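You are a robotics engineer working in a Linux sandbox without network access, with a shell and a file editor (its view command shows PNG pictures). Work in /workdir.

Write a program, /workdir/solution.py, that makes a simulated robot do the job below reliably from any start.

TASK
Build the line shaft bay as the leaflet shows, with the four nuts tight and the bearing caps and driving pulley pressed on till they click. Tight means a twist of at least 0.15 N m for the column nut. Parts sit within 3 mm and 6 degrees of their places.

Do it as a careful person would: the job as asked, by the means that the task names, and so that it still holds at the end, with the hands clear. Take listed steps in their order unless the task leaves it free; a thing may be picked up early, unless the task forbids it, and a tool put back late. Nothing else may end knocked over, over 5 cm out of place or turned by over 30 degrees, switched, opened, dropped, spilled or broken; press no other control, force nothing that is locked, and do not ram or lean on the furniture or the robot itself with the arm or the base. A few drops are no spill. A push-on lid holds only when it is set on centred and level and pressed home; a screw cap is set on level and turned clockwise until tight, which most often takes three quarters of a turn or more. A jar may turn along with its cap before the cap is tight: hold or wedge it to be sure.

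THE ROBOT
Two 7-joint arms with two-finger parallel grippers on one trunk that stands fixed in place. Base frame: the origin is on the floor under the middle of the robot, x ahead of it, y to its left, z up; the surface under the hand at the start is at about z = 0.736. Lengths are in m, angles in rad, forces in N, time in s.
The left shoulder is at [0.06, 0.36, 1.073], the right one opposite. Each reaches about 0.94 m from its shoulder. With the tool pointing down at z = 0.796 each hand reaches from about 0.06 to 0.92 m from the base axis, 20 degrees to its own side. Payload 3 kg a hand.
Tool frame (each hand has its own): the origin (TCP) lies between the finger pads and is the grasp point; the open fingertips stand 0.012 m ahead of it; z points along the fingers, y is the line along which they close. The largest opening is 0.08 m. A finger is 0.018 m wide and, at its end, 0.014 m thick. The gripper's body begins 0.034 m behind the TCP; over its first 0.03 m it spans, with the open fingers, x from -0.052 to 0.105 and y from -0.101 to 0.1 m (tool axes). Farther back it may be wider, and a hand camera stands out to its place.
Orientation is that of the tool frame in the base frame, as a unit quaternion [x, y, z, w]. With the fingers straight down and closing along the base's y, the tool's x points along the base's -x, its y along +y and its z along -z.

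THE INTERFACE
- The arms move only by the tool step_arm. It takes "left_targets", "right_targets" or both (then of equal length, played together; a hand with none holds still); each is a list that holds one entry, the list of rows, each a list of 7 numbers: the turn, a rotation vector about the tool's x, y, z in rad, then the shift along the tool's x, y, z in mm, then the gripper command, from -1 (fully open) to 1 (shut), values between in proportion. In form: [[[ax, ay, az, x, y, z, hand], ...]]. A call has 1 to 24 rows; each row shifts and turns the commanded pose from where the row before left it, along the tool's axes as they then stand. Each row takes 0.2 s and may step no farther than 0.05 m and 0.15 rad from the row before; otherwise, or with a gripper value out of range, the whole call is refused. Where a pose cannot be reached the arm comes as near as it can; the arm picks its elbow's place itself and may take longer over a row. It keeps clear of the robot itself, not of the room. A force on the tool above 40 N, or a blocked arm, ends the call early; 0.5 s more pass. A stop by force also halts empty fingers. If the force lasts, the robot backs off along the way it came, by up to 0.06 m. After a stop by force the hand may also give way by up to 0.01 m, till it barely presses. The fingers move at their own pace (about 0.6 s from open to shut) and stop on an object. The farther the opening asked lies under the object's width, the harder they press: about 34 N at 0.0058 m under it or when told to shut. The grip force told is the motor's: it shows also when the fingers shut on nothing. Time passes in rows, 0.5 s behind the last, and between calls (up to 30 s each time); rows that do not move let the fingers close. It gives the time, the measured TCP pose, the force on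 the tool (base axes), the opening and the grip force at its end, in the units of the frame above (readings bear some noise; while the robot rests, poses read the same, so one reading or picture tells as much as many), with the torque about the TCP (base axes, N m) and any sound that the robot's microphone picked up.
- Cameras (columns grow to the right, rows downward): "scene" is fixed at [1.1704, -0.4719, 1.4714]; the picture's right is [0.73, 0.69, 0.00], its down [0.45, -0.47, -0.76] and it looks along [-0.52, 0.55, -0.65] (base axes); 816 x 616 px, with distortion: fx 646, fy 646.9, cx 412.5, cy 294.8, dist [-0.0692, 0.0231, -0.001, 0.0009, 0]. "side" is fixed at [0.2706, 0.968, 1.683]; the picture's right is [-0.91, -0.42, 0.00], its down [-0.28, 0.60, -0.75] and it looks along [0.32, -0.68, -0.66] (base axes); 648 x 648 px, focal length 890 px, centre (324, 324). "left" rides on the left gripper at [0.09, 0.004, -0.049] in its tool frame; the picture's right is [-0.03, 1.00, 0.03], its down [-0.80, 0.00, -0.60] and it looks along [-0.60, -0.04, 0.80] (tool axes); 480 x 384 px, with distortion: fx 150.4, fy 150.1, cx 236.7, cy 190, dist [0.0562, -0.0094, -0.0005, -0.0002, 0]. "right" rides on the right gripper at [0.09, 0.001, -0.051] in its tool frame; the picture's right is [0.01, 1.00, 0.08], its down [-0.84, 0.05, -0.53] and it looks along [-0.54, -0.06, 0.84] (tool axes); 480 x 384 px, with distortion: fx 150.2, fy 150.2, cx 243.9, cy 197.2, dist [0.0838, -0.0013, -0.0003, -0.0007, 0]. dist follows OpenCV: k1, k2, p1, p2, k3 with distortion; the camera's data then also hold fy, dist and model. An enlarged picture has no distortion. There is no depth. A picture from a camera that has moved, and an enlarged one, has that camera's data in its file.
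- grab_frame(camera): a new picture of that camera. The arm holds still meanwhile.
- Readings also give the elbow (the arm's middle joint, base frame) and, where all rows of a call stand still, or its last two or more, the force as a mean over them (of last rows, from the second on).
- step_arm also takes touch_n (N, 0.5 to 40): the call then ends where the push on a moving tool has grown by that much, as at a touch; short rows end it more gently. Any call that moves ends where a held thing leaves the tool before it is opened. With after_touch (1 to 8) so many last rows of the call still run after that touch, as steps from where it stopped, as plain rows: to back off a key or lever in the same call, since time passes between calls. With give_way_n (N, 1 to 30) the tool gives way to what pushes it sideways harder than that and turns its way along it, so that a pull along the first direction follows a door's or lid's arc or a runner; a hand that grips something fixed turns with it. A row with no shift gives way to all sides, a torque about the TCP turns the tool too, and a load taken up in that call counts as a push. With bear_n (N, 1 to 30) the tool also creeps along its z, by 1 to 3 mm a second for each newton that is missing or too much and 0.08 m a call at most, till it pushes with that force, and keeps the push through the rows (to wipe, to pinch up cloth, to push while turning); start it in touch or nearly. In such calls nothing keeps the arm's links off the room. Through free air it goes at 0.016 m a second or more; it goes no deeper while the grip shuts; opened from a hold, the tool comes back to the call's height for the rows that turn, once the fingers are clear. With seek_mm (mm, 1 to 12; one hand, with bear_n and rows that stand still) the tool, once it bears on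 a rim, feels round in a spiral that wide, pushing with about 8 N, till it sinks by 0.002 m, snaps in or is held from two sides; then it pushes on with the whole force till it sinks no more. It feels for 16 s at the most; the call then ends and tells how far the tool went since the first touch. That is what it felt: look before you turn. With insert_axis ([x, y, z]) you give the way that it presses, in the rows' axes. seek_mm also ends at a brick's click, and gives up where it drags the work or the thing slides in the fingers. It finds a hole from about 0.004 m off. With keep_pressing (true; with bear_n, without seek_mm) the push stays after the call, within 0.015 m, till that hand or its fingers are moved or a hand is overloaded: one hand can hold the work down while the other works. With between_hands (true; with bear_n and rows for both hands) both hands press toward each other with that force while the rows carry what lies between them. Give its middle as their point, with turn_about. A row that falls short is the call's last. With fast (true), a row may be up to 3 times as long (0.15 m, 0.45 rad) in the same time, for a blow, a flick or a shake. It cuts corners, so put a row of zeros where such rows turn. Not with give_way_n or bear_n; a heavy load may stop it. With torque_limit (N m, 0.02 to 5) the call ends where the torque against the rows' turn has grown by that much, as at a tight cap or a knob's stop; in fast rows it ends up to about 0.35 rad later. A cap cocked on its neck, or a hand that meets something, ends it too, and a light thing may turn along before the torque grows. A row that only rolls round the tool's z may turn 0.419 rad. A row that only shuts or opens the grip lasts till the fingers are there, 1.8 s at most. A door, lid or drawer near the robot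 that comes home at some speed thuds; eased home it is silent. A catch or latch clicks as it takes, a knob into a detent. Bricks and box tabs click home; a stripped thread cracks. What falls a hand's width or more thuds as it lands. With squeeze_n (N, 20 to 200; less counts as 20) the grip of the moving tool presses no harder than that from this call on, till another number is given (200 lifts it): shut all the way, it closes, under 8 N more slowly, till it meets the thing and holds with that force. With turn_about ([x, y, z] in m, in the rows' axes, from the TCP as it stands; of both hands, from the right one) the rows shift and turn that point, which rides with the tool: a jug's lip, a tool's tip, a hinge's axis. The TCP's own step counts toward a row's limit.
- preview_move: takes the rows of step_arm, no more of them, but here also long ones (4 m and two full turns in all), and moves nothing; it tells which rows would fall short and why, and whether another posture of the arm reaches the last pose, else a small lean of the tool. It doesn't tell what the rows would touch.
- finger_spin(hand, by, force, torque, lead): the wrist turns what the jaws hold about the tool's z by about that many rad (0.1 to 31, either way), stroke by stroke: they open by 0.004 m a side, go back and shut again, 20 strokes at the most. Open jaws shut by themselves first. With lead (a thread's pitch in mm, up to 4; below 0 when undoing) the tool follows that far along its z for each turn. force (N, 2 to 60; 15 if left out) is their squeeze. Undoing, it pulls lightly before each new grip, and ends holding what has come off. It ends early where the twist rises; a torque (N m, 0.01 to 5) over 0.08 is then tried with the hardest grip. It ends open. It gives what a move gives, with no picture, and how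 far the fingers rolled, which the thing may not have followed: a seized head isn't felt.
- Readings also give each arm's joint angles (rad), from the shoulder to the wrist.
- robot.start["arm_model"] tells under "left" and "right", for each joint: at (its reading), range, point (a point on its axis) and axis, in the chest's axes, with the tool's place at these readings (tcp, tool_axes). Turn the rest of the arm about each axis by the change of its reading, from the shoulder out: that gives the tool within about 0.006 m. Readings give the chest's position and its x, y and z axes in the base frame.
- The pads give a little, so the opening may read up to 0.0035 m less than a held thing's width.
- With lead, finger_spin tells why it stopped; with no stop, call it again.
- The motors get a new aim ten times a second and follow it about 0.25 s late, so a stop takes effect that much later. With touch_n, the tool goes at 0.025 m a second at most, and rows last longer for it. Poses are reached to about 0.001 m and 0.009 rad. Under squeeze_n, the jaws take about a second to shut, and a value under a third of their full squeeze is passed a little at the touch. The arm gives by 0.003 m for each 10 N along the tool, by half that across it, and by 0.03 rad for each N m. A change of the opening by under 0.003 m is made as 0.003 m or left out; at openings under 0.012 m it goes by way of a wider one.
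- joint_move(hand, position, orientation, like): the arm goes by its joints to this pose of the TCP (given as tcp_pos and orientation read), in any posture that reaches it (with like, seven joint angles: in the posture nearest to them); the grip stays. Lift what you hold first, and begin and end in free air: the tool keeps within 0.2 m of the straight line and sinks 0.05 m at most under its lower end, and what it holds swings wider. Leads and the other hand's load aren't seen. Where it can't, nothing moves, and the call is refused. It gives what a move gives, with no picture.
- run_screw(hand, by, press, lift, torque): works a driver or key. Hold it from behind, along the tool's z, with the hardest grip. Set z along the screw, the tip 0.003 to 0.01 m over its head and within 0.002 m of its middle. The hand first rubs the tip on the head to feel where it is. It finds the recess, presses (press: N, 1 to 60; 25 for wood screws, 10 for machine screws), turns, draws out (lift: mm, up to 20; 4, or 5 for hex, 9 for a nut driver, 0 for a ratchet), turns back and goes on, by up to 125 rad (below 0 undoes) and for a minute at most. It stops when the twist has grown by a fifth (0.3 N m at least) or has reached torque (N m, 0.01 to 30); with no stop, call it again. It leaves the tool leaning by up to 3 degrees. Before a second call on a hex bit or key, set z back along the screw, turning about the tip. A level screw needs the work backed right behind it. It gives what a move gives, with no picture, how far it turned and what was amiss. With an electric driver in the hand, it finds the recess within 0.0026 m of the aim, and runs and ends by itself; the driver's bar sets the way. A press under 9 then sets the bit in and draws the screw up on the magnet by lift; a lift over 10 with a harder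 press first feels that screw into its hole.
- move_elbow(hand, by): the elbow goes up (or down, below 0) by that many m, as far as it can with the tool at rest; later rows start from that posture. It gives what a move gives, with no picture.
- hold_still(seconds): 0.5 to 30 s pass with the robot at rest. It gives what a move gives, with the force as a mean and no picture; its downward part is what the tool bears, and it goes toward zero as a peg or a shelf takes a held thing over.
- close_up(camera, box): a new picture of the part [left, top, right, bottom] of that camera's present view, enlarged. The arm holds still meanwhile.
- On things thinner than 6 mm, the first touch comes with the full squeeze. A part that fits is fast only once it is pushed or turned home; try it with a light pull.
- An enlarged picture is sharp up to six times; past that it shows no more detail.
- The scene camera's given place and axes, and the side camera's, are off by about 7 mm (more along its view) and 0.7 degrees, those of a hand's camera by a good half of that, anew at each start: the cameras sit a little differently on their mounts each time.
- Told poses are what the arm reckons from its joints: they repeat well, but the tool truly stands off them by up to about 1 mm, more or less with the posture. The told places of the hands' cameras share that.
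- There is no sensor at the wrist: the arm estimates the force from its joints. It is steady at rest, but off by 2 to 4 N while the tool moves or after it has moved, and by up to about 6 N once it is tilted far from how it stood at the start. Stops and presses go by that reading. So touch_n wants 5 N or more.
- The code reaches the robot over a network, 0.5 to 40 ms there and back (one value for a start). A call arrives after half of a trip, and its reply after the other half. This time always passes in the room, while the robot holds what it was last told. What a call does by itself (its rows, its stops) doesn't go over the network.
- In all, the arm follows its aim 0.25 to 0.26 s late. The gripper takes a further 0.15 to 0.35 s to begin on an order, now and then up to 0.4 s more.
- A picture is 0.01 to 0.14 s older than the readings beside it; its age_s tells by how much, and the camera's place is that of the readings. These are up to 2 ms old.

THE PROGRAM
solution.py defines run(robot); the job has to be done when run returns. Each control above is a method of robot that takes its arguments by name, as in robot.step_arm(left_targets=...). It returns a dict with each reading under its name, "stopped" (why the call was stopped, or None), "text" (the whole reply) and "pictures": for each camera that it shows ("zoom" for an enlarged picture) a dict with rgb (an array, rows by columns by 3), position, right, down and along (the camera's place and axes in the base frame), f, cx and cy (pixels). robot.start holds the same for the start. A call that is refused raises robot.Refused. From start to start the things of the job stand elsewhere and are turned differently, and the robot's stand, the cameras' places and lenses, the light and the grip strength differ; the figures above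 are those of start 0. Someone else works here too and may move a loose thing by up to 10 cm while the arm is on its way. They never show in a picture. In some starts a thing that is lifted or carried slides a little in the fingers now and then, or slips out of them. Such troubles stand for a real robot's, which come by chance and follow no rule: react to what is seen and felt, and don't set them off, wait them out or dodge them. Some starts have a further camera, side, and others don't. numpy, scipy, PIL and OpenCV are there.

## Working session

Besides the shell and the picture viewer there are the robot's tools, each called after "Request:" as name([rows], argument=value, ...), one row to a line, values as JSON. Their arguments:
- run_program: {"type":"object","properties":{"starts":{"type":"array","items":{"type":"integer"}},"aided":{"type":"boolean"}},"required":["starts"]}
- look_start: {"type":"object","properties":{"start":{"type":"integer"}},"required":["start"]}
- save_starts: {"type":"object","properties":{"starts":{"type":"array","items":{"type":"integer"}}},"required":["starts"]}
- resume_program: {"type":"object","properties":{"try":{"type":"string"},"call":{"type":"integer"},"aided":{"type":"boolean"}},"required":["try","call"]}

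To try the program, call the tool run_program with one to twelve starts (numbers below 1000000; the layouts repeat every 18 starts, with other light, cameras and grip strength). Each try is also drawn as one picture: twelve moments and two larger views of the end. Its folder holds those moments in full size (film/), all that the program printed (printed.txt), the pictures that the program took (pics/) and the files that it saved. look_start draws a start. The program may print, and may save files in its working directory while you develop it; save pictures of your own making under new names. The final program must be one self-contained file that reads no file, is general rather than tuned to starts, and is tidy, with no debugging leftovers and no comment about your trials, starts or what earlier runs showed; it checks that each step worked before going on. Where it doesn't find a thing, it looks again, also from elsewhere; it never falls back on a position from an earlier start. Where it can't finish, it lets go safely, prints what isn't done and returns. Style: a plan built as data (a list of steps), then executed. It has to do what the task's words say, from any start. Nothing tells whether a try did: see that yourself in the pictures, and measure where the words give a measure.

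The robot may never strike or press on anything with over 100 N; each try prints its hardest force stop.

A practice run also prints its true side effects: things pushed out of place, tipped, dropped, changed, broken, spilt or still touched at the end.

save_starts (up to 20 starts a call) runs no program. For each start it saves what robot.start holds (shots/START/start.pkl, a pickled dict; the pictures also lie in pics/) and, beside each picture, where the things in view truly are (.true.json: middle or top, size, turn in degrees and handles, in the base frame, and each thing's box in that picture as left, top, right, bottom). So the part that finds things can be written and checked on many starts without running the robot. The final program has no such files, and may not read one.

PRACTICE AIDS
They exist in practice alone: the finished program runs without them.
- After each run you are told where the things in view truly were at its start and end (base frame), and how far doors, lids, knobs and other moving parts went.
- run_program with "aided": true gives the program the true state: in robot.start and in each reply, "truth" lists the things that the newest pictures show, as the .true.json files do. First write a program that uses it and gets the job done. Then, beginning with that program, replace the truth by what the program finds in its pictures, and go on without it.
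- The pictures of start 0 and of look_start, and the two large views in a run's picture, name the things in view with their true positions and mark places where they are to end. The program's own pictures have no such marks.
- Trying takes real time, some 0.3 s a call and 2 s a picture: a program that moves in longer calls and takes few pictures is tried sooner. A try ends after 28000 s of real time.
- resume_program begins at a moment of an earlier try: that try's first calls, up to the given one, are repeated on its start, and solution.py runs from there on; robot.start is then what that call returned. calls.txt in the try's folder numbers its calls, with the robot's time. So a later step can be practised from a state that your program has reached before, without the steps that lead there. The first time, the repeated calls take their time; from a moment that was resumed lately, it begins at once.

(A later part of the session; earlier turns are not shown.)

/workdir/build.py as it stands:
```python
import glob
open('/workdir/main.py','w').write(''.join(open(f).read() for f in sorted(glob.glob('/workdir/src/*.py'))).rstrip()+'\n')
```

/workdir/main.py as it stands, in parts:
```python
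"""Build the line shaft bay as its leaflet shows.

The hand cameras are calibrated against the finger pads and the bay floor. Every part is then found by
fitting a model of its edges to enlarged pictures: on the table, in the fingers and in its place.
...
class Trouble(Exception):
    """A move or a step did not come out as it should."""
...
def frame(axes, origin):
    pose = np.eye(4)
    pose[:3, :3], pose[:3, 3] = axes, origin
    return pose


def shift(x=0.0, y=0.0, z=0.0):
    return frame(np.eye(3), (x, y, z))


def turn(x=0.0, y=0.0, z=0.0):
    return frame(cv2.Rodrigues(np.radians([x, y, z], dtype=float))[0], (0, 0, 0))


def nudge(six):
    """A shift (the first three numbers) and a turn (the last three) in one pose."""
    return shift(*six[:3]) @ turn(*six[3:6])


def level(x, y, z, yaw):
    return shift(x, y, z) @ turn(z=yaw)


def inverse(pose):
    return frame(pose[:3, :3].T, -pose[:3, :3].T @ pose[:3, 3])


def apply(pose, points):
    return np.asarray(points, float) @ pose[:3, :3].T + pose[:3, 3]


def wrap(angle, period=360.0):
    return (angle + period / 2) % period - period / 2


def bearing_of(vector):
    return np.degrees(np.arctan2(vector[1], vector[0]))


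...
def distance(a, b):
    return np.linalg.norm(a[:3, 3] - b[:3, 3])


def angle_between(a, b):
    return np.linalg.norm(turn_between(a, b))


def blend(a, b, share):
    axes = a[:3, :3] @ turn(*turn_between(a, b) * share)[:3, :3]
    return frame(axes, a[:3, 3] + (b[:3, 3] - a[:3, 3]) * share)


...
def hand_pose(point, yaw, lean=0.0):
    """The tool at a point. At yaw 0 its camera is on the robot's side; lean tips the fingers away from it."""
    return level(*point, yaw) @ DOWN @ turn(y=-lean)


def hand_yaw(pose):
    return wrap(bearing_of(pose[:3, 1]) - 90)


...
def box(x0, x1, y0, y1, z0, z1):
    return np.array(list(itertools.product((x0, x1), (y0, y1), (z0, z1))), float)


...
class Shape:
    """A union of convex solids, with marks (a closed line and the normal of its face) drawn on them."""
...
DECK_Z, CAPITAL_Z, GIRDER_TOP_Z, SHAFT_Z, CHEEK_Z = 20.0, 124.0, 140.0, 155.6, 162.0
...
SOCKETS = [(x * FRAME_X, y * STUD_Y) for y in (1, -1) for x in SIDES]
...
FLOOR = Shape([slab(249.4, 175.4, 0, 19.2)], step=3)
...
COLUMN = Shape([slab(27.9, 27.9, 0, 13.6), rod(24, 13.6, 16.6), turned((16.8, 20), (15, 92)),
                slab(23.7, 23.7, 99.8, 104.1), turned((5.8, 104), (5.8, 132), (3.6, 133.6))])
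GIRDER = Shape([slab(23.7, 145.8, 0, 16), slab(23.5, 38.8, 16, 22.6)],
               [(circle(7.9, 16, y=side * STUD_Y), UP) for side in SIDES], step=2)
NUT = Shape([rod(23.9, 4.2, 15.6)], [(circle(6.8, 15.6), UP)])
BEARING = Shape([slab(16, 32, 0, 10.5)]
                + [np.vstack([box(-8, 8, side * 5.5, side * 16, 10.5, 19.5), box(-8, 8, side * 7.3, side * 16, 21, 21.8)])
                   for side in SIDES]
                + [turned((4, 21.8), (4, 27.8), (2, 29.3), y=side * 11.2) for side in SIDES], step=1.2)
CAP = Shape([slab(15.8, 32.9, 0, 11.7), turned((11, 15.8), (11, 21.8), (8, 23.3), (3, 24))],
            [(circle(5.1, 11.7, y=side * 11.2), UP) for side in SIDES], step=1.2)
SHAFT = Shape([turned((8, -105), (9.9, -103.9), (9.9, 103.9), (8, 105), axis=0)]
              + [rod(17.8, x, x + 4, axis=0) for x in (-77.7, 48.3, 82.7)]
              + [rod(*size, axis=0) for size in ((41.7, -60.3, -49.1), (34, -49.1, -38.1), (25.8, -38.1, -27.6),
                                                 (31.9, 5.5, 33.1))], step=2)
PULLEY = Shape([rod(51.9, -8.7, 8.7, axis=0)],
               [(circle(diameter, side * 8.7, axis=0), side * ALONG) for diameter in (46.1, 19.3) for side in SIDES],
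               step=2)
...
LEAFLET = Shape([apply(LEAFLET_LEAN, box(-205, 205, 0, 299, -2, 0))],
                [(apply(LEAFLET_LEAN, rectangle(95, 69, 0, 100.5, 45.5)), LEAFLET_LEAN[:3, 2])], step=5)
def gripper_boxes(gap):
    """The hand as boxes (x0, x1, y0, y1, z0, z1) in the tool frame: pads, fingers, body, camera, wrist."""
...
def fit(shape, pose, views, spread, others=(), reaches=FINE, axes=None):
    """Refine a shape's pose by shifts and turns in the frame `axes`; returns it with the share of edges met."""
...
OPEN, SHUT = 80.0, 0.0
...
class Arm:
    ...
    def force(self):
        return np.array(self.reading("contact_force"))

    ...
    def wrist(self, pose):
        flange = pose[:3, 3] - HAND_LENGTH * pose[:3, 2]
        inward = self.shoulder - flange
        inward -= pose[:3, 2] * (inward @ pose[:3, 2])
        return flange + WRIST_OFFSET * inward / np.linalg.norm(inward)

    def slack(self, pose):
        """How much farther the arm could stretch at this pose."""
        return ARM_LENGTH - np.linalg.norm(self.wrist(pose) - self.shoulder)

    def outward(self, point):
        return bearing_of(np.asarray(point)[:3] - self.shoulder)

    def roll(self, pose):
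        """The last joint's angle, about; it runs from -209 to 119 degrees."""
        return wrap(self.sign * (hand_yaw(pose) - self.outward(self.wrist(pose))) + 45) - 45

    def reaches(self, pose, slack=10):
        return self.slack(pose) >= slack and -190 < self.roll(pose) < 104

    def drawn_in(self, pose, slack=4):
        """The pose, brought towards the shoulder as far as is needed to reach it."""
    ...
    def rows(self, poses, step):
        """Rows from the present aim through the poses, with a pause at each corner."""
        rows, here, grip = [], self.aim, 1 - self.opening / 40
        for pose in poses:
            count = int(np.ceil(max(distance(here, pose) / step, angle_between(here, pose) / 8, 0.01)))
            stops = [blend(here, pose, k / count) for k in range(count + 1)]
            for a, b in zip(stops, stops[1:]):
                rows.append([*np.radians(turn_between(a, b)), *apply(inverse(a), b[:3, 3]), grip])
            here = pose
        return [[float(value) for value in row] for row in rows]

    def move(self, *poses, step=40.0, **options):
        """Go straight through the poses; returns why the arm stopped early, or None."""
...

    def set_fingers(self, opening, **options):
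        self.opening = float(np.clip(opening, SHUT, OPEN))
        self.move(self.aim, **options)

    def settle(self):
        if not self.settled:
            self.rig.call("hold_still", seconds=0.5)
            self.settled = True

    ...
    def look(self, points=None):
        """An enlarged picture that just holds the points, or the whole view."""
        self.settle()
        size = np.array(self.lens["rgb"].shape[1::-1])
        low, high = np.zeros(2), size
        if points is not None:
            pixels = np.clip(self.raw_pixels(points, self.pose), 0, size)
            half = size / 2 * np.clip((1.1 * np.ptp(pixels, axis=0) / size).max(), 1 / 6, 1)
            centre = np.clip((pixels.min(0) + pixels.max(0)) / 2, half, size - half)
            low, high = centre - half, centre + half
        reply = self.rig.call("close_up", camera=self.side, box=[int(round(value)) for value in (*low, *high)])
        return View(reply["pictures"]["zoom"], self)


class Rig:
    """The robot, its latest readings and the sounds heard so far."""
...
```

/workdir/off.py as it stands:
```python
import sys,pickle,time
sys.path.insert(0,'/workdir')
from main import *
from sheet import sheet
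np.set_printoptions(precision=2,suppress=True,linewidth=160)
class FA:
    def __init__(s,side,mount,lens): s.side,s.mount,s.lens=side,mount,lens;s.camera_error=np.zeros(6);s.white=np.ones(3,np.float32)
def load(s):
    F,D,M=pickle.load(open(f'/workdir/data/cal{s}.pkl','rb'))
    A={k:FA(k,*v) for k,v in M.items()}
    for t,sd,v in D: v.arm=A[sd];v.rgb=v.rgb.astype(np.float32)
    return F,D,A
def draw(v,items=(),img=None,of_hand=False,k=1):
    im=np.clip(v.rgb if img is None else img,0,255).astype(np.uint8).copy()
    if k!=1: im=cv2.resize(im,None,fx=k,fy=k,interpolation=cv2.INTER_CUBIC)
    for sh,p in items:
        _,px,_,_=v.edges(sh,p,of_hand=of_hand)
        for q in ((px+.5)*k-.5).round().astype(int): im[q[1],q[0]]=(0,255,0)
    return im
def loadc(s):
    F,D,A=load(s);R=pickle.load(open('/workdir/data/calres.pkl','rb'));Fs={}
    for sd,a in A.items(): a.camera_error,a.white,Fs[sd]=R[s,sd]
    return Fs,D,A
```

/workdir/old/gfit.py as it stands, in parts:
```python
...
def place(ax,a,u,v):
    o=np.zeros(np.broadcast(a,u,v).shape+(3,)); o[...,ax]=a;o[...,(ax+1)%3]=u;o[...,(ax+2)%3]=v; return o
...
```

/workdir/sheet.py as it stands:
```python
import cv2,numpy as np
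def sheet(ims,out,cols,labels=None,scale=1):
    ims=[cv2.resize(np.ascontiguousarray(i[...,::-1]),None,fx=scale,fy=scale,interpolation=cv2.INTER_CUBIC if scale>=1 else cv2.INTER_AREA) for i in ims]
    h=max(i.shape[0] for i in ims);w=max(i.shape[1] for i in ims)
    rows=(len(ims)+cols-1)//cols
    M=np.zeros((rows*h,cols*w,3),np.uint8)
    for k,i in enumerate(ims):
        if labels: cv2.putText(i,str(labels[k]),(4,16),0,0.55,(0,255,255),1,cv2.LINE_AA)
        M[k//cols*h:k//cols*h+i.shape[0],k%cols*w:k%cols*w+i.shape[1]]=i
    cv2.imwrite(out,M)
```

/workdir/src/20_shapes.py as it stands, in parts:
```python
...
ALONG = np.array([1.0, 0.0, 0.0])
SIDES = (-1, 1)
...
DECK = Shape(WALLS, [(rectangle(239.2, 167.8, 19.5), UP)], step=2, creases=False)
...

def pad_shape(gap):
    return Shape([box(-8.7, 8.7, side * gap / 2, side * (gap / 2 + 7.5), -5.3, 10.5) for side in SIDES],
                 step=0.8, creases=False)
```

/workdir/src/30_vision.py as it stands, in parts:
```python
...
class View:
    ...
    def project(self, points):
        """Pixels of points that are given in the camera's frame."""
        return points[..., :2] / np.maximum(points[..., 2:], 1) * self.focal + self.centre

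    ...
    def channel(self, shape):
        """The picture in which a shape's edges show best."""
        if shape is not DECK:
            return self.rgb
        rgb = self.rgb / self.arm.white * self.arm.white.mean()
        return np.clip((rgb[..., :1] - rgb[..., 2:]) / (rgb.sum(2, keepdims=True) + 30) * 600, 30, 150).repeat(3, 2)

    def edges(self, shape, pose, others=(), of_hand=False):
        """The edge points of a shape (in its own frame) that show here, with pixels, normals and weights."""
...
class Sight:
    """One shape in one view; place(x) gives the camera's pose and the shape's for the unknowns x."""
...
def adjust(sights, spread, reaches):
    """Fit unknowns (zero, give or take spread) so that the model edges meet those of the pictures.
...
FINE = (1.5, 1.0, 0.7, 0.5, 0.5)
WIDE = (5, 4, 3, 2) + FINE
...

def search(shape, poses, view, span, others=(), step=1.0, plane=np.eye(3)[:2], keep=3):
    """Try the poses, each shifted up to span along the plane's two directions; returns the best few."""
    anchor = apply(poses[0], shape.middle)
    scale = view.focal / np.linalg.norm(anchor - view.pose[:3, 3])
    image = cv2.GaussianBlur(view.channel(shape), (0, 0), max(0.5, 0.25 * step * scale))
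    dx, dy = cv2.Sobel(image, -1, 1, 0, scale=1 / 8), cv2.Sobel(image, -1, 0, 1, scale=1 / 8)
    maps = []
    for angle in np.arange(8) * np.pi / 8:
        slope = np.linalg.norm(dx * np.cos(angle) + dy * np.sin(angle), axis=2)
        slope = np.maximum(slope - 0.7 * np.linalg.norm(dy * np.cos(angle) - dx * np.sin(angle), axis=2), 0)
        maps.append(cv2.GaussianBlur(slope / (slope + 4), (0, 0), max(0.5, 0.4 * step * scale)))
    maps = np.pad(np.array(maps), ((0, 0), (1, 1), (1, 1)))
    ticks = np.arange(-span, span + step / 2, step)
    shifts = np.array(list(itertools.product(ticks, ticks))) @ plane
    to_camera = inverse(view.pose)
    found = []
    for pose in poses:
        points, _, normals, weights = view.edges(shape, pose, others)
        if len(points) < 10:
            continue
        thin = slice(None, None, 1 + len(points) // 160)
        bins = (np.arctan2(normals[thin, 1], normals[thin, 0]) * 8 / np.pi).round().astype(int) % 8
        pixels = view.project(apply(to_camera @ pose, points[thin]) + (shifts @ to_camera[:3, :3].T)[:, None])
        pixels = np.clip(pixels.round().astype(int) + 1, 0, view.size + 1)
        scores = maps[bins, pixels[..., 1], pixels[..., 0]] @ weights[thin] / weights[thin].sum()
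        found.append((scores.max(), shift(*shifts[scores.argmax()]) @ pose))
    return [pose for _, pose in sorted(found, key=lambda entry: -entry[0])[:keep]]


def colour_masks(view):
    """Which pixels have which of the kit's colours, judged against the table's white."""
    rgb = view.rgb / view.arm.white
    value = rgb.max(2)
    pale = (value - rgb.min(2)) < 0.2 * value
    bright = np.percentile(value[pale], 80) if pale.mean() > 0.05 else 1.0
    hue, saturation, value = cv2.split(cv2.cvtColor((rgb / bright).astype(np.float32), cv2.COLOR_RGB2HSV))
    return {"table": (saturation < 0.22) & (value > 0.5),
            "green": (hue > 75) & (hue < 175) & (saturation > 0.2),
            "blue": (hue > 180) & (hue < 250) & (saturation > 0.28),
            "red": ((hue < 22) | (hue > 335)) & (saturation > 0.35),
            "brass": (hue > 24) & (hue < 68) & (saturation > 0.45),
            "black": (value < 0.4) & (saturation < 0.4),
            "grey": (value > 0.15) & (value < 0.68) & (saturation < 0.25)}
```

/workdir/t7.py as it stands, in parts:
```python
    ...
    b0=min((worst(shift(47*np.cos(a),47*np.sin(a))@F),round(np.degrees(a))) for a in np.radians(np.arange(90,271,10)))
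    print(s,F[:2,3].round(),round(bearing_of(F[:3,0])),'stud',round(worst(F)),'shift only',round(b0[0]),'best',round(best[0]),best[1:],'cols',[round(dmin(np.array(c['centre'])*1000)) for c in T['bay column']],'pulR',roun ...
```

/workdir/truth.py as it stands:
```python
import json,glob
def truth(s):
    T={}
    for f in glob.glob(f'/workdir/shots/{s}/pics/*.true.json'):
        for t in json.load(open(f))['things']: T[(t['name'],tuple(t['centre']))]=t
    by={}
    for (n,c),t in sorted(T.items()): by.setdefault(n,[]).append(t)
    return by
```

```bash
cd /workdir && python - <<'EOF'
s=open('src/20_shapes.py').read()
i=s.index('def pad_shape')
s=s[:i]+'''def pad_shape(gap):
    """The edges of the finger pads that the hand's own camera sees sharply."""
    lines = np.array([((8.7, 2, 10.3), (8.7, 6.5, 10.3)), ((-8.7, 1.5, -5), (-8.7, 6.5, -5)),
                      ((8.7, 9.43, -4.5), (8.7, 9.43, 9.5)), ((7.7, 8.04, -5.3), (-7.7, 8.04, -5.3))])
    return Shape([], [((line + (0, gap / 2, 0)) * (1, side, 1), ALONG) for line in lines for side in SIDES], step=1)
'''
open('src/20_shapes.py','w').write(s)
s=open('src/30_vision.py').read()
i=s.index('def search');j=s.index('def colour_masks')
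s=s[:i]+'''def edge_maps(image, blur):
    """How clear an edge there is at each pixel, for each of eight directions."""
    image = cv2.GaussianBlur(image, (0, 0), max(0.5, 0.25 * blur))
    dx, dy = cv2.Sobel(image, -1, 1, 0, scale=1 / 8), cv2.Sobel(image, -1, 0, 1, scale=1 / 8)
    maps = []
    for angle in np.arange(8) * np.pi / 8:
        slope = np.linalg.norm(dx * np.cos(angle) + dy * np.sin(angle), axis=2)
        slope = np.maximum(slope - 0.7 * np.linalg.norm(dy * np.cos(angle) - dx * np.sin(angle), axis=2), 0)
        maps.append(cv2.GaussianBlur(slope / (slope + 4), (0, 0), max(0.5, 0.4 * blur)))
    return np.pad(np.array(maps), ((0, 0), (1, 1), (1, 1)))


def search(shape, poses, views, span, step=1.0, others=(), plane=np.eye(3)[:2], keep=3, of_hand=False):
    """Try the poses, each shifted up to span along the plane's two directions; returns the best few."""
    anchor = apply(poses[0], shape.middle)
    maps = [edge_maps(view.channel(shape), step * view.focal / np.linalg.norm(anchor - view.pose[:3, 3]))
            for view in views]
    ticks = np.arange(-span, span + step / 2, step)
    shifts = np.array(list(itertools.product(ticks, ticks))) @ plane
    found = []
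    for pose in poses:
        scores, total = np.zeros(len(shifts)), 1.0
        for view, clearness in zip(views, maps):
            points, _, normals, weights = view.edges(shape, pose, others, of_hand)
            thin = slice(None, None, 1 + len(points) // 160)
            bins = (np.arctan2(normals[thin, 1], normals[thin, 0]) * 8 / np.pi).round().astype(int) % 8
            to_camera = inverse(view.pose)
            pixels = view.project(apply(to_camera @ pose, points[thin]) + (shifts @ to_camera[:3, :3].T)[:, None])
            pixels = np.clip(pixels.round().astype(int) + 1, 0, view.size + 1)
            scores += clearness[bins, pixels[..., 1], pixels[..., 0]] @ weights[thin]
            total += weights[thin].sum()
        found.append((scores.max() / total, shift(*shifts[scores.argmax()]) @ pose))
    return [pose for _, pose in sorted(found, key=lambda entry: -entry[0])[:keep]]


def calibrate(arm, pad_views, floor_views=(), floor=np.eye(4), reaches=FINE):
    """Correct where the camera sits on the hand; returns the floor's pose and the share of edges met."""
    error = arm.camera_error.copy()

    def placer(view, place):
        return lambda x: (view.told @ nudge(error + x[:6]), place(view, x))

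    sights = [Sight(view, pad_shape(view.gap), placer(view, lambda view, x: view.tool), of_hand=True)
              for view in pad_views]
    sights += [Sight(view, DECK, placer(view, lambda view, x: floor @ nudge(x[6:]))) for view in floor_views]
    x, met, _ = adjust(sights, (2, 2, 3, 0.5, 0.5, 0.5, 8, 8, 8, 0, 0, 2), reaches)
    arm.camera_error = error + x[:6]
    return floor @ nudge(x[6:]), met


def calibrate_on_pads(arm, views):
    """A first place for the camera, from two pictures of the open pads and two of the half-shut ones."""
    view, trials = views[0], []
    eye = view.pose[:3, 3]
    ray = (view.tool[:3, 3] - eye) / np.linalg.norm(view.tool[:3, 3] - eye)
    across = np.array([view.tool[:3, 1], np.cross(ray, view.tool[:3, 1])])
    depths = [shift(*ray * depth) @ view.tool for depth in np.arange(-18, 19, 1.5)]
    for pose in search(pad_shape(view.gap), depths, views[:2], 12, 0.6, plane=across, of_hand=True):
        arm.camera_error = np.r_[view.told[:3, :3].T @ (view.tool - pose)[:3, 3], 0, 0, 0]
        trials.append((calibrate(arm, views)[1], arm.camera_error))
    met, arm.camera_error = max(trials, key=lambda trial: trial[0])
    return met


'''+s[j:]
open('src/30_vision.py','w').write(s)
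EOF
python build.py
cat > t8.py <<'EOF'
from off import *
for s in (0,6,12,21):
    Fs,D,A=loadc(s)
    for sd,a in A.items():
        pv=[v for t,d,v in D if t=='pad' and d==sd];pv=pv[:2]+pv[4:]
        fv=[v for t,d,v in D if t=='floor' and d==sd]
        F,_=calibrate(a,pv,fv,Fs[sd]);ref=a.camera_error.copy()
        a.camera_error=np.zeros(6);t=time.time()
        m=calibrate_on_pads(a,pv);t=time.time()-t;e1=a.camera_error-ref
        F3,m3=calibrate(a,pv,[fv[0],fv[2],fv[3]],shift(3,-3,3)@Fs[sd],WIDE)
        print(s,sd,'%.2f t%.1f'%(m,t),e1,'|',a.camera_error-ref,(F3-F)[:3,3],F[:3,3])
EOF
python t8.py
```

```text
0 left 0.99 t0.7 [ 0.04 -0.15 -0.02 -0.08 -0.09 -0.16] | [-0.39 -0.09 -0.06 -0.05  0.14 -0.19] [-0.01  0.18  0.1 ] [762.33  61.14 737.04]
0 right 0.97 t0.6 [-0.04 -0.45  0.27 -0.32  0.03  0.03] | [-0.03  0.04  0.01  0.    0.01  0.  ] [-0.02  0.12 -0.03] [761.98  61.53 735.29]
6 left 0.99 t0.6 [ 0.21 -0.1   0.37 -0.13 -0.12  0.04] | [ 0.07  0.27  0.17  0.1  -0.03  0.05] [-0.01 -0.09 -0.29] [751.02 -49.91 744.4 ]
6 right 1.00 t0.6 [-0.1  -0.07  0.04 -0.04 -0.01 -0.13] | [-0.33 -0.01 -0.01  0.01  0.12 -0.16] [ 0.07  0.16 -0.01] [749.77 -50.12 744.39]
12 left 0.98 t0.6 [-0.05  0.18 -0.08  0.11  0.01 -0.04] | [-0.05 -0.01 -0.01  0.    0.   -0.05] [ 0.01 -0.04 -0.22] [800.79 138.39 749.1 ]
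12 right 0.97 t0.6 [ 0.17 -0.2   0.01 -0.07 -0.05  0.14] | [ 0.29 -0.06 -0.07  0.02 -0.11  0.16] [ 0.39 -0.6  -0.08] [801.6  139.16 750.04]
21 left 0.99 t0.6 [-0.07 -0.2   0.1  -0.12  0.04 -0.02] | [-0.01  0.03  0.01  0.02 -0.01 -0.04] [ 0.09 -0.04 -0.23] [ 778.75 -114.15  748.55]
21 right 0.99 t0.6 [ 0.15 -0.09  0.1  -0.09 -0.06  0.06] | [ 0.03  0.09 -0.02  0.05  0.    0.05] [ 0.03 -0.01 -0.34] [ 778.67 -113.32  748.38]
```

```bash
cd /workdir && python - <<'EOF'
s=open('src/40_arm.py').read()
s=s.replace('''        """Rows from the present aim through the poses, with a pause at each corner."""''','''        """Rows that lead from the present aim through the poses."""''')
s=s.replace('''    def set_fingers(self''','''    def sweep(self, start, goal):
        """Poses from start to goal that turn the wrist the way round that its range allows."""
        yaw = hand_yaw(start)
        swing = (self.sign * (self.roll(goal) - self.roll(start))
                 + wrap(self.outward(self.wrist(goal)) - self.outward(self.wrist(start))))
        first, last = (frame(turn(z=-angle)[:3, :3] @ pose[:3, :3], pose[:3, 3])
                       for pose, angle in ((start, yaw), (goal, yaw + swing)))
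        count = int(max(distance(start, goal) / 36, (abs(swing) + angle_between(first, last)) / 7.5)) + 1
        poses = [blend(first, last, k / count) for k in range(count + 1)]
        return [self.drawn_in(frame(turn(z=yaw + swing * k / count)[:3, :3] @ pose[:3, :3], pose[:3, 3]))
                for k, pose in enumerate(poses)]

    def arrive(self, pose, within=0.25):
        """Go to a pose nearby and take out what the joints' friction leaves over."""
        self.move(self.aim @ inverse(self.pose) @ pose if self.settled else pose, step=10)
        for _ in range(3):
            self.settle()
            if distance(self.pose, pose) < within:
                break
            self.move(self.aim @ inverse(self.pose) @ pose)

    def set_fingers(self''')
open('src/40_arm.py','w').write(s)
EOF
cat > src/50_bench.py <<'EOF'
# ---------------------------------------------------------------- the parts and the bench they lie on

def grips(width, tips, yaws, leans, x=0.0, cost=0.0):
    """Ways to take a part: fingertips at the height tips in its frame, for each yaw and lean of the hand."""
    return [Grip(hand_pose((x, 0, tips + 12 * np.cos(np.radians(lean)) + 9 * np.sin(np.radians(abs(lean)))), yaw, lean),
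                 width, cost + abs(lean) * (1 if lean > 0 else 1.5))
            for yaw in yaws for lean in leans]


@dataclass
class Grip:
    pose: np.ndarray
    width: float
    cost: float


@dataclass(eq=False)
class Kind:
    name: str
    shape: Shape
    colour: str
    period: float       # the turn about the vertical after which it looks the same; 0 if it is round
    depth: float        # how far it sinks into its seat
    grips: list
    rest: float = 0.0   # the height of its origin over the table
    rolls: tuple = (0,)

    @property
    def symmetries(self):
        return [turn(z=yaw) @ turn(x=roll) for yaw in np.arange(0, 360, self.period or 15) for roll in self.rolls]


AROUND, SQUARE, LENGTHWISE, CROSSWISE = range(0, 360, 15), (0, 90, 180, 270), (0, 180), (90, 270)
LEANS = (0, 10, -10, 20, -20, 30, -30)
ROLLS = (0, 10, -10, 20, -20, 30, -30)
KINDS = {kind.name: kind for kind in (
    Kind("column", COLUMN, "green", 90, 10.5,
         grips(24, 91.5, SQUARE, LEANS + (-40,)) + grips(6, 106, AROUND, LEANS + (40, -40, 50, -50, -60), cost=30)),
    Kind("girder", GIRDER, "black", 180, 30, grips(24, 2.5, CROSSWISE, LEANS)),
    Kind("nut", NUT, "brass", 0, 14, grips(24, 2.5, AROUND, LEANS)),
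    Kind("bearing", BEARING, "brass", 180, 7, grips(32, 8.5, LENGTHWISE, LEANS) + grips(16, 8.5, CROSSWISE, LEANS, cost=15)),
    Kind("shaft", SHAFT, "grey", 360, 20, grips(10, -10, LENGTHWISE, LEANS[:3], x=-11), rest=32.5, rolls=ROLLS),
    Kind("cap", CAP, "red", 180, 7.5, grips(33, 2, LENGTHWISE, LEANS) + grips(16, 3.5, CROSSWISE, LEANS, cost=25)),
    Kind("pulley", PULLEY, "blue", 180, 18, grips(52, -10.5, LENGTHWISE, LEANS), rest=30, rolls=ROLLS))}


@dataclass(eq=False)
class Thing:
    shape: Shape
    pose: np.ndarray
    kind: Kind = None
    seat: np.ndarray = None     # its place in the floor's frame, once it sits there

    @property
    def cloud(self):
        return apply(self.pose, self.shape.cloud)

    def surround(self, margin):
        """The corners of a box round it."""
        return apply(self.pose, box(*np.c_[self.shape.low - margin, self.shape.high + margin].ravel()))


def gap_to(boxes, pose, cloud):
    """For each box in the frame of pose, how far the nearest point of the cloud is from it."""
    local = apply(inverse(pose), cloud)
    local = local[((local > boxes[:, 0::2].min(0) - 30) & (local < boxes[:, 1::2].max(0) + 30)).all(1)][:, None]
    outside = np.maximum(np.maximum(boxes[:, 0::2] - local, local - boxes[:, 1::2]), 0)
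    return np.sqrt((outside ** 2).sum(2).min(0, initial=900))


@dataclass
class Transfer:
    """One way to bring a part from where it is to a goal."""
    cost: float
    arm: Arm
    grip: Grip
    goal: np.ndarray
    opening: float = OPEN


class Bench:
    """What is known of the table and of the things on it."""

    def __init__(self, arms):
        self.arms, self.table = arms, 740.0
        self.parts, self.fixtures = [], []
        self.floor = np.eye(4)
        self.spots = np.zeros((0, 2))

    def things(self, *without):
        held = [arm.held for arm in self.arms]
        things = [Thing(FLOOR, self.floor), Thing(DECK, self.floor)] + self.fixtures + self.parts
        return [thing for thing in things if thing not in without and thing not in held]

    def cloud(self, *without):
        return np.vstack([thing.cloud for thing in self.things(*without)])

    def hand_clear(self, pose, opening, cloud, fingers=1.0, body=7.0):
        """Whether the hand at this pose keeps its distance from the cloud and the table."""
        boxes = gripper_boxes(opening)
        lowest = pose[2, 3] + np.minimum(boxes[:, 0::2] * pose[2, :3], boxes[:, 1::2] * pose[2, :3]).sum(1)
        room = np.minimum(gap_to(boxes, pose, cloud), lowest - self.table)
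        return room[:4].min() >= fingers and room[4:].min() >= body

    def way_in(self, arm, pose, opening, cloud):
        """Whether the open hand can come straight down to this pose."""
        return all(self.hand_clear(shift(z=up) @ pose, opening, cloud) for up in (0, 15, 35, 60, 100, 150))

    def transfers(self, part, start, goals, upright=False):
        """The feasible ways to take the part from start to one of the goals, the best first."""
        ways = []
        for arm, grip in itertools.product(self.arms, part.kind.grips):
            take = start @ grip.pose
            if arm.reaches(take, 6) and not (upright and grip.pose[2, 2] > -0.999):
                for goal in goals:
                    put = goal @ grip.pose
                    if arm.reaches(put, 6):
                        strain = sum(max(0, 30 - arm.slack(pose)) + 0.04 * abs(arm.roll(pose) + 20) for pose in (take, put))
                        ways.append(Transfer(grip.cost + strain + np.degrees(np.arccos(min(1, goal[2, 2]))), arm, grip, goal))
        cloud, openings = self.cloud(part), {}
        for way in sorted(ways, key=lambda way: way.cost):
            key = way.arm, id(way.grip)
            if key not in openings:
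                openings[key] = next((way.grip.width + play for play in (22, 14, 7)
                                      if self.way_in(way.arm, start @ way.grip.pose, way.grip.width + play, cloud)), None)
            if openings[key] and self.way_in(way.arm, way.goal @ way.grip.pose, way.grip.width + 7, cloud):
                way.opening = openings[key]
                yield way

    def route(self, arm, goal):
        """The legs of the lowest way up, across and down that passes everything with room to spare."""
        cloud, start = self.cloud(), arm.aim
        lowest = max(start[2, 3], goal[2, 3], 0 if arm.held else self.table + 170)
        for height in lowest + np.arange(0, 300, 15):
            across = arm.sweep(*(shift(z=height - pose[2, 3]) @ pose for pose in (start, goal)))
            if all(self.hand_clear(pose, arm.gap, cloud, 12, 15) and self.load_clear(arm, pose, cloud) for pose in across):
                return [across[:1], across[1:], [arm.drawn_in(goal)]]
        raise Trouble("no free way for the hand")

    def load_clear(self, arm, pose, cloud):
        if not arm.held:
            return True
        shape = arm.held.shape
        return gap_to(np.c_[shape.low, shape.high].reshape(1, 6), pose @ arm.grasp, cloud)[0] >= 12


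EOF
cat > src/60_skills.py <<'EOF'
# ---------------------------------------------------------------- handling

def flat(pose, z=None):
    """The pose set level, and to a height if one is given."""
    return level(*pose[:2, 3], pose[2, 3] if z is None else z, bearing_of(pose[:3, 0]))


def best_fit(shape, poses, views, span, spread, others=(), step=1.0, **options):
    """Search round the poses in the last view, refine the best finds in all views and return the best."""
    finds = search(shape, poses, views[-1:], span, step, others, **options)
    return max((fit(shape, pose, views, spread, others) for pose in finds), key=lambda found: found[1])


class Builder:
    """The robot at its bench."""

    def __init__(self, robot):
        self.rig = Rig(robot)
        self.arms = self.rig.arms
        self.bench = Bench(self.arms)

    # getting about

    def home(self, arm):
        return hand_pose((400, arm.sign * 430, self.bench.table + 310), 0)

    def travel(self, arm, goal):
        """Bring a hand to a pose in free air, with the other one out of the way."""
        other = self.arms[arm is self.arms[0]]
        if distance(other.aim, self.home(other)) > 5:
            self.go(other, self.home(other))
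        self.go(arm, goal)

    def go(self, arm, goal):
        for leg in self.bench.route(arm, goal):
            if len(leg) > 1 or distance(arm.aim, leg[0]) > 0.5 or angle_between(arm.aim, leg[0]) > 0.5:
                self.glide(arm, *leg)

    def glide(self, arm, *poses, step=40.0):
        stopped = arm.move(*poses, step=step)
        if stopped:
            raise Trouble(f"the {arm.side} arm was stopped: {stopped}")

    # seeing

    def hiders(self, thing):
        """The shapes near a thing that may stand in front of it."""
        for arm in self.arms:
            if arm.held:
                arm.held.pose = arm.pose @ arm.grasp
        return [(other.shape, other.pose) for other in self.bench.parts
                if other is not thing and distance(other.pose, thing.pose) < 200]

    def calibrate(self, arm):
        self.travel(arm, hand_pose((560, arm.sign * 330, self.bench.table + 230), 0, -25))
        views = []
        for opening in (OPEN, 24):
            arm.set_fingers(opening)
            views += [arm.look(apply(arm.pose, box(-18, 18, side * (opening / 2 - 8), side * (opening / 2 + 18), -14, 18)))
                      for side in SIDES]
        arm.set_fingers(OPEN)
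        if calibrate_on_pads(arm, views) < 0.7:
            raise Trouble(f"the {arm.side} camera does not show the finger pads")
        return views

    def measure_floor(self, arm, pad_views):
        bench, views = self.bench, []
        for yaw in (-70, 0, 70):
            point = bench.floor[:3, 3] + (-40, 0, 220)
            self.travel(arm, hand_pose(point, 0.6 * arm.outward(point) + yaw))
            views.append(arm.look(apply(bench.floor, FLOOR.corners)))
        floor, met = calibrate(arm, pad_views, views, bench.floor, (10, 8, 6) + WIDE)
        bench.floor, bench.table = floor, floor[2, 3]

    def sight(self, arm, part, views, span):
        """Add a picture of a loose part to the views and correct its pose; returns whether it is there."""
        views.append(arm.look(part.surround(span + 4)))
        turns = (0,) if not part.kind.period else np.arange(-span, span + 1, 3) if span > 5 else (0,)
        spread = (2, 2, 1, 0, 0, 3 if part.kind.period else 0)
        pose, met = best_fit(part.shape, [part.pose @ turn(z=angle) for angle in turns], views, span, spread,
                             self.hiders(part))
        if met > 0.4:
            part.pose = pose
        return met > 0.4

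    def sight_held(self, arm):
        """Measure how the held part sits in the fingers."""
        part = arm.held
        arm.settle()
        part.pose = arm.pose @ arm.grasp
        view = arm.look(part.surround(8))
        spread = (1.5, 0.3, 0.6, 0.4, 2.5, 0.8)
        pose, met = fit(part.shape, part.pose, [view], spread, reaches=(2.5, 2) + FINE, axes=arm.pose)
        arm.grasp = inverse(arm.pose) @ pose
        return met

    def sight_seat(self, arm, supports, views):
        """Add pictures of the things that a part is to sit on; returns the floor's pose as they tell it."""
        floor = self.bench.floor
        if not supports:
            views.append((None, arm.look(apply(floor, FLOOR.corners))))
        views += [(thing, arm.look(thing.surround(5))) for thing in supports]

        def placer(view, thing):
            camera = view.pose
            return lambda x: (camera, floor @ nudge(x) @ (thing.seat if thing else np.eye(4)))

        sights = [Sight(view, thing.shape if thing else DECK, placer(view, thing), self.hiders(thing or Thing(DECK, floor)))
                  for thing, view in views]
        x, met, _ = adjust(sights, (2, 2, 1.5, 0, 0, 0.5), (3, 2) + FINE)
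        return floor @ nudge(x), met

    # taking and setting down

    def take(self, part, way):
        arm, grip, views = way.arm, way.grip, []
        self.travel(arm, shift(z=80) @ part.pose @ grip.pose)
        arm.set_fingers(way.opening)
        if not self.sight(arm, part, views, 9):
            raise Trouble(f"the {part.kind.name} is not where it was")
        self.glide(arm, shift(z=35) @ part.pose @ grip.pose)
        if not self.sight(arm, part, views, 3):
            raise Trouble(f"the {part.kind.name} is not where it was")
        arm.arrive(part.pose @ grip.pose, 0.5)
        arm.set_fingers(SHUT)
        arm.settle()
        if abs(arm.gap - grip.width + 1) > 3:
            raise Trouble(f"the fingers missed the {part.kind.name}")
        arm.held, arm.grasp = part, inverse(arm.pose) @ part.pose
        arm.grasp[1, 3] = 0
        self.glide(arm, shift(z=20) @ arm.aim, step=10)
        self.sight_held(arm)

    def hover(self, arm, seat, supports):
        """Bring the held part over its seat and line it up; returns the tool's pose with the part home."""
        depth, views = arm.held.kind.depth, []
        self.travel(arm, shift(z=depth + 55) @ self.bench.floor @ seat @ inverse(arm.grasp))
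        floor, _ = self.sight_seat(arm, supports, views)
        self.glide(arm, shift(z=depth + 10) @ floor @ seat @ inverse(arm.grasp), step=20)
        self.sight_held(arm)
        floor, _ = self.sight_seat(arm, supports, views)
        home = floor @ seat @ inverse(arm.grasp)
        arm.arrive(shift(z=depth + 2) @ home)
        return home

    def release(self, arm, seat):
        part, width = arm.held, arm.gap
        part.pose, part.seat, arm.held = self.bench.floor @ seat, seat, None
        arm.set_fingers(width + 8)
        self.glide(arm, arm.drawn_in(shift(z=45) @ arm.aim), step=15)


EOF
python build.py
cat > dev.py <<'EOF'
"""Development hooks: logging, overlay pictures, truth in place of the survey."""
import sys,os,pickle,time,inspect
sys.path.insert(0,'/workdir')
import main
from main import *
from truth import truth
np.set_printoptions(precision=2,suppress=True,linewidth=200)
LOG=open('log.txt','w');N=[0,0];T0=time.time()
def log(*a): print(*a,file=LOG,flush=True)
def start_no(): return int(os.getcwd().split('start')[-1].split('_')[0])
def p6(T): return np.r_[T[:3,3],Rotation.from_matrix(T[:3,:3]).as_rotvec(degrees=True)]
def who(n=2):
    out=[];f=sys._getframe(n)
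    while f and len(out)<3:
        nm=f.f_code.co_name
        if nm[0]!='<' and nm not in('best_fit','fit','move','glide','settle','w'): out.append(nm)
        f=f.f_back
    return '<'.join(out)
_call=Rig.call
def call(self,control,**kw):
    r=_call(self,control,**kw);N[0]+=1
    sd=kw.get('hand') or kw.get('camera') or ('left' if 'left_targets' in kw else 'right' if 'right_targets' in kw else getattr(self,'last','right'))
    self.last=sd
    if control not in('close_up','grab_frame'):
        a=self.arms[sd=='right'];e=a.pose[:3,3]-a.aim[:3,3]
        ex={k:v for k,v in kw.items() if 'targets' not in k}
        lines=[l for l in r['text'].splitlines() if not l.startswith(('left_','right_','t:','chest'))]
        log(f"#{N[0]} t{r['t']:.0f} {control[:4]} {sd[0]} {who()} {ex or ''} p{a.pose[:3,3].round(1)} e{e} F{a.force.round(1)} g{a.gap:.1f}", ' | '.join(lines)[:300])
    return r
Rig.call=call
_adjust=main.adjust
def shape_name(sh): return next((k for k,v in vars(main).items() if v is sh),'PAD')
def adjust_(sights,spread,reaches):
    x,met,l=_adjust(sights,spread,reaches)
    if not DRAW[0]: return x,met,l
    N[1]+=1;os.makedirs('ov',exist_ok=True);ims=[]
    for s in sights[-4:]:
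        v=s.view;cam,pose=s.place(x);im=(255*(np.clip(v.rgb,0,255)/255)**.8).astype(np.uint8)
        _,px,_,_=v.edges(s.shape,v.pose@inverse(cam)@pose,s.others,s.of_hand)
        for q in px.round().astype(int): im[q[1],q[0]]=(0,255,0) if s.shape is not COLUMN else (255,0,255)
        ims.append(im)
    cv2.imwrite(f'ov/{N[1]:03d}.png',np.hstack(ims)[...,::-1])
    log(f"   fit{N[1]} {who()} {shape_name(sights[-1].shape)} met {met:.2f} len {l:.0f} x {x}")
    return x,met,l
DRAW=[True]
main.adjust=adjust_
def true_bench(B,s):
    T=truth(s%18);f=T['bay floor'][0];b=B.bench
    z=truth(s)['bay floor'][0]['foot_top_z'][0]*1000 if os.path.exists(f'/workdir/shots/{s}') else 741
    F=level(f['centre'][0]*1000,f['centre'][1]*1000,z,f['yaw'])
    if F[0,1]<0: F=F@turn(z=180)
    b.floor,b.table=F,z
    for n,k in (('bay column','column'),('bay girder','girder'),('column nut','nut'),('shaft bearing','bearing'),('line shaft','shaft'),('bearing cap','cap')):
        for t in T[n]:
            K=KINDS[k];b.parts.append(Thing(K.shape,level(t['centre'][0]*1000,t['centre'][1]*1000,z+K.rest,t['yaw']+90*(k=='shaft')),K))
    b.fixtures.append(Thing(LEAFLET,F@shift(0,150,0)))
    for a in B.arms:
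        px=a.lens['rgb'].reshape(-1,3).astype(np.float32);pale=px[(px.max(1)-px.min(1)<.3*px.max(1))&(px.max(1)>110)]
        a.white=np.median(pale,0)
def save(B,tag):
    st=dict(n=N[0],floor=B.bench.floor,table=B.bench.table,spots=B.bench.spots,
        parts=[(p.kind.name,p.pose,p.seat) for p in B.bench.parts],fix=[(shape_name(p.shape),p.pose) for p in B.bench.fixtures],
        arms=[dict(camera_error=a.camera_error,white=a.white,aim=a.aim,opening=a.opening,grasp=a.grasp,mount=a.mount,lens=a.lens,shoulder=a.shoulder,held=B.bench.parts.index(a.held) if a.held else None) for a in B.arms])
    os.makedirs('/workdir/states',exist_ok=True)
    pickle.dump(st,open(f'/workdir/states/{start_no()}_{tag}.pkl','wb'));log('== saved',tag,'call',N[0],'real',round(time.time()-T0))
def restore(robot,tag):
    st=pickle.load(open(f'/workdir/states/{start_no()}_{tag}.pkl','rb'));N[0]=st['n']
    s0=pickle.load(open('/workdir/shots/0/start.pkl','rb'))
    class R:
        start={**s0,**robot.start,'pictures':s0['pictures']}
        def __getattr__(s,k): return getattr(robot,k)
    B=Builder(R());b=B.bench;b.floor,b.table,b.spots=st['floor'],st['table'],st['spots']
    b.parts=[Thing(KINDS[k].shape,p,KINDS[k],s) for k,p,s in st['parts']];b.fixtures=[Thing(getattr(main,k),p) for k,p in st['fix']]
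    for a,d in zip(B.arms,st['arms']):
        vars(a).update(d);a.held=None if d['held'] is None else b.parts[d['held']]
    return B
EOF
cat > solution.py <<'EOF'
import sys
sys.path.insert(0,'/workdir')
from dev import *
def put(B,kind,seat,supports,upright=False):
    b=B.bench;K=KINDS[kind]
    goals=[b.floor@seat@S for S in K.symmetries]
    ways=[(w,p) for p in b.parts if p.kind is K and p.seat is None for w in itertools.islice(b.transfers(p,p.pose,goals,upright),1)]
    w,p=min(ways,key=lambda e:e[0].cost)
    log('>>',kind,seat[:3,3],w.arm.side,'cost',round(w.cost),'width',w.grip.width,p6(w.grip.pose),p.pose[:3,3])
    seat2=inverse(b.floor)@w.goal
    B.take(p,w);home=B.hover(w.arm,seat2,supports);a=w.arm
    a.move(shift(z=-K.depth-3.5)@a.aim,step=3,touch_n=7);a.settle()
    log('   left over',(a.pose-home)[:3,3])
    return a,p,seat2,home
def run(robot):
    B=Builder(robot);true_bench(B,start_no());b=B.bench
    for a in B.arms: B.measure_floor(a,B.calibrate(a));log(a.side,a.camera_error,p6(b.floor))
    save(B,'cal')
    for x,y in SOCKETS:
        a,p,seat,home=put(B,'column',shift(x,y,DECK_Z),[]);B.release(a,seat)
    save(B,'cols')
    for x in (-75,75):
        a,p,seat,home=put(B,'girder',shift(x,0,CAPITAL_Z),[p for p in b.parts if p.seat is not None and abs(p.seat[0,3]-x)<1]);B.release(a,seat)
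    save(B,'girders')
EOF
```

```text
(no output)
```

Request:
run_program(starts=[16])

```text
start 16: the program ran to its end; ended at 283 s after 267 calls; force stops 0; side effects: none; picture: runs/009_start16/film.png
truly, at the start (base frame, m): bay floor middle [0.719, -0.096, 0.764], turned -93.0 degrees; bay column middle [0.861, 0.118, 0.816], turned -135.0 degrees; bay column middle [0.857, 0.185, 0.816], turned -134.0 degrees; bay column middle [0.759, -0.298, 0.816], turned -106.0 degrees; bay column middle [0.892, -0.348, 0.816], turned -110.0 degrees; bay girder middle [0.767, 0.234, 0.76], turned -86.0 degrees; shaft bearing middle [0.695, 0.097, 0.763], turned -72.0 degrees; bay girder middle [0.768, 0.341, 0.76], turned -116.0 degrees; shaft bearing middle [0.573, 0.078, 0.763], turned 75.0 degrees; line shaft middle [0.699, -0.441, 0.781], turned 141.0 degrees; column nut middle [0.562, -0.069, 0.757], turned -131.0 degrees; column nut middle [0.564, 0.019, 0.757], turned -59.0 degrees; column nut middle [0.646, -0.253, 0.757], turned -109.0 degrees; column nut middle [0.586, -0.253, 0.757], turned -110.0 degrees; bearing cap middle [0.632, 0.088, 0.761], turned -82.0 degrees; bearing cap middle [0.679, 0.185, 0.761], turned 113.0 degrees
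truly, at the end (base frame, m): bay floor middle [0.719, -0.096, 0.764], turned -93.0 degrees; bay column middle [0.661, -0.168, 0.836], turned 177.0 degrees; bay column middle [0.668, -0.019, 0.836], turned 178.0 degrees; bay column middle [0.778, -0.024, 0.836], turned -3.0 degrees; bay column middle [0.77, -0.174, 0.836], turned -93.0 degrees; bay girder middle [0.716, -0.172, 0.885], turned -93.0 degrees; shaft bearing middle [0.695, 0.097, 0.763], turned -72.0 degrees; bay girder middle [0.723, -0.022, 0.885], turned -93.0 degrees; shaft bearing middle [0.573, 0.078, 0.763], turned 75.0 degrees; line shaft middle [0.699, -0.441, 0.782], turned 141.0 degrees; column nut middle [0.562, -0.069, 0.757], turned -131.0 degrees; column nut middle [0.564, 0.019, 0.757], turned -59.0 degrees; column nut middle [0.646, -0.253, 0.757], turned -109.0 degrees; column nut middle [0.586, -0.253, 0.757], turned -110.0 degrees; bearing cap middle [0.632, 0.088, 0.761], turned -82.0 degrees; bearing cap middle [0.679, 0.185, 0.761], turned 113.0 degrees
```

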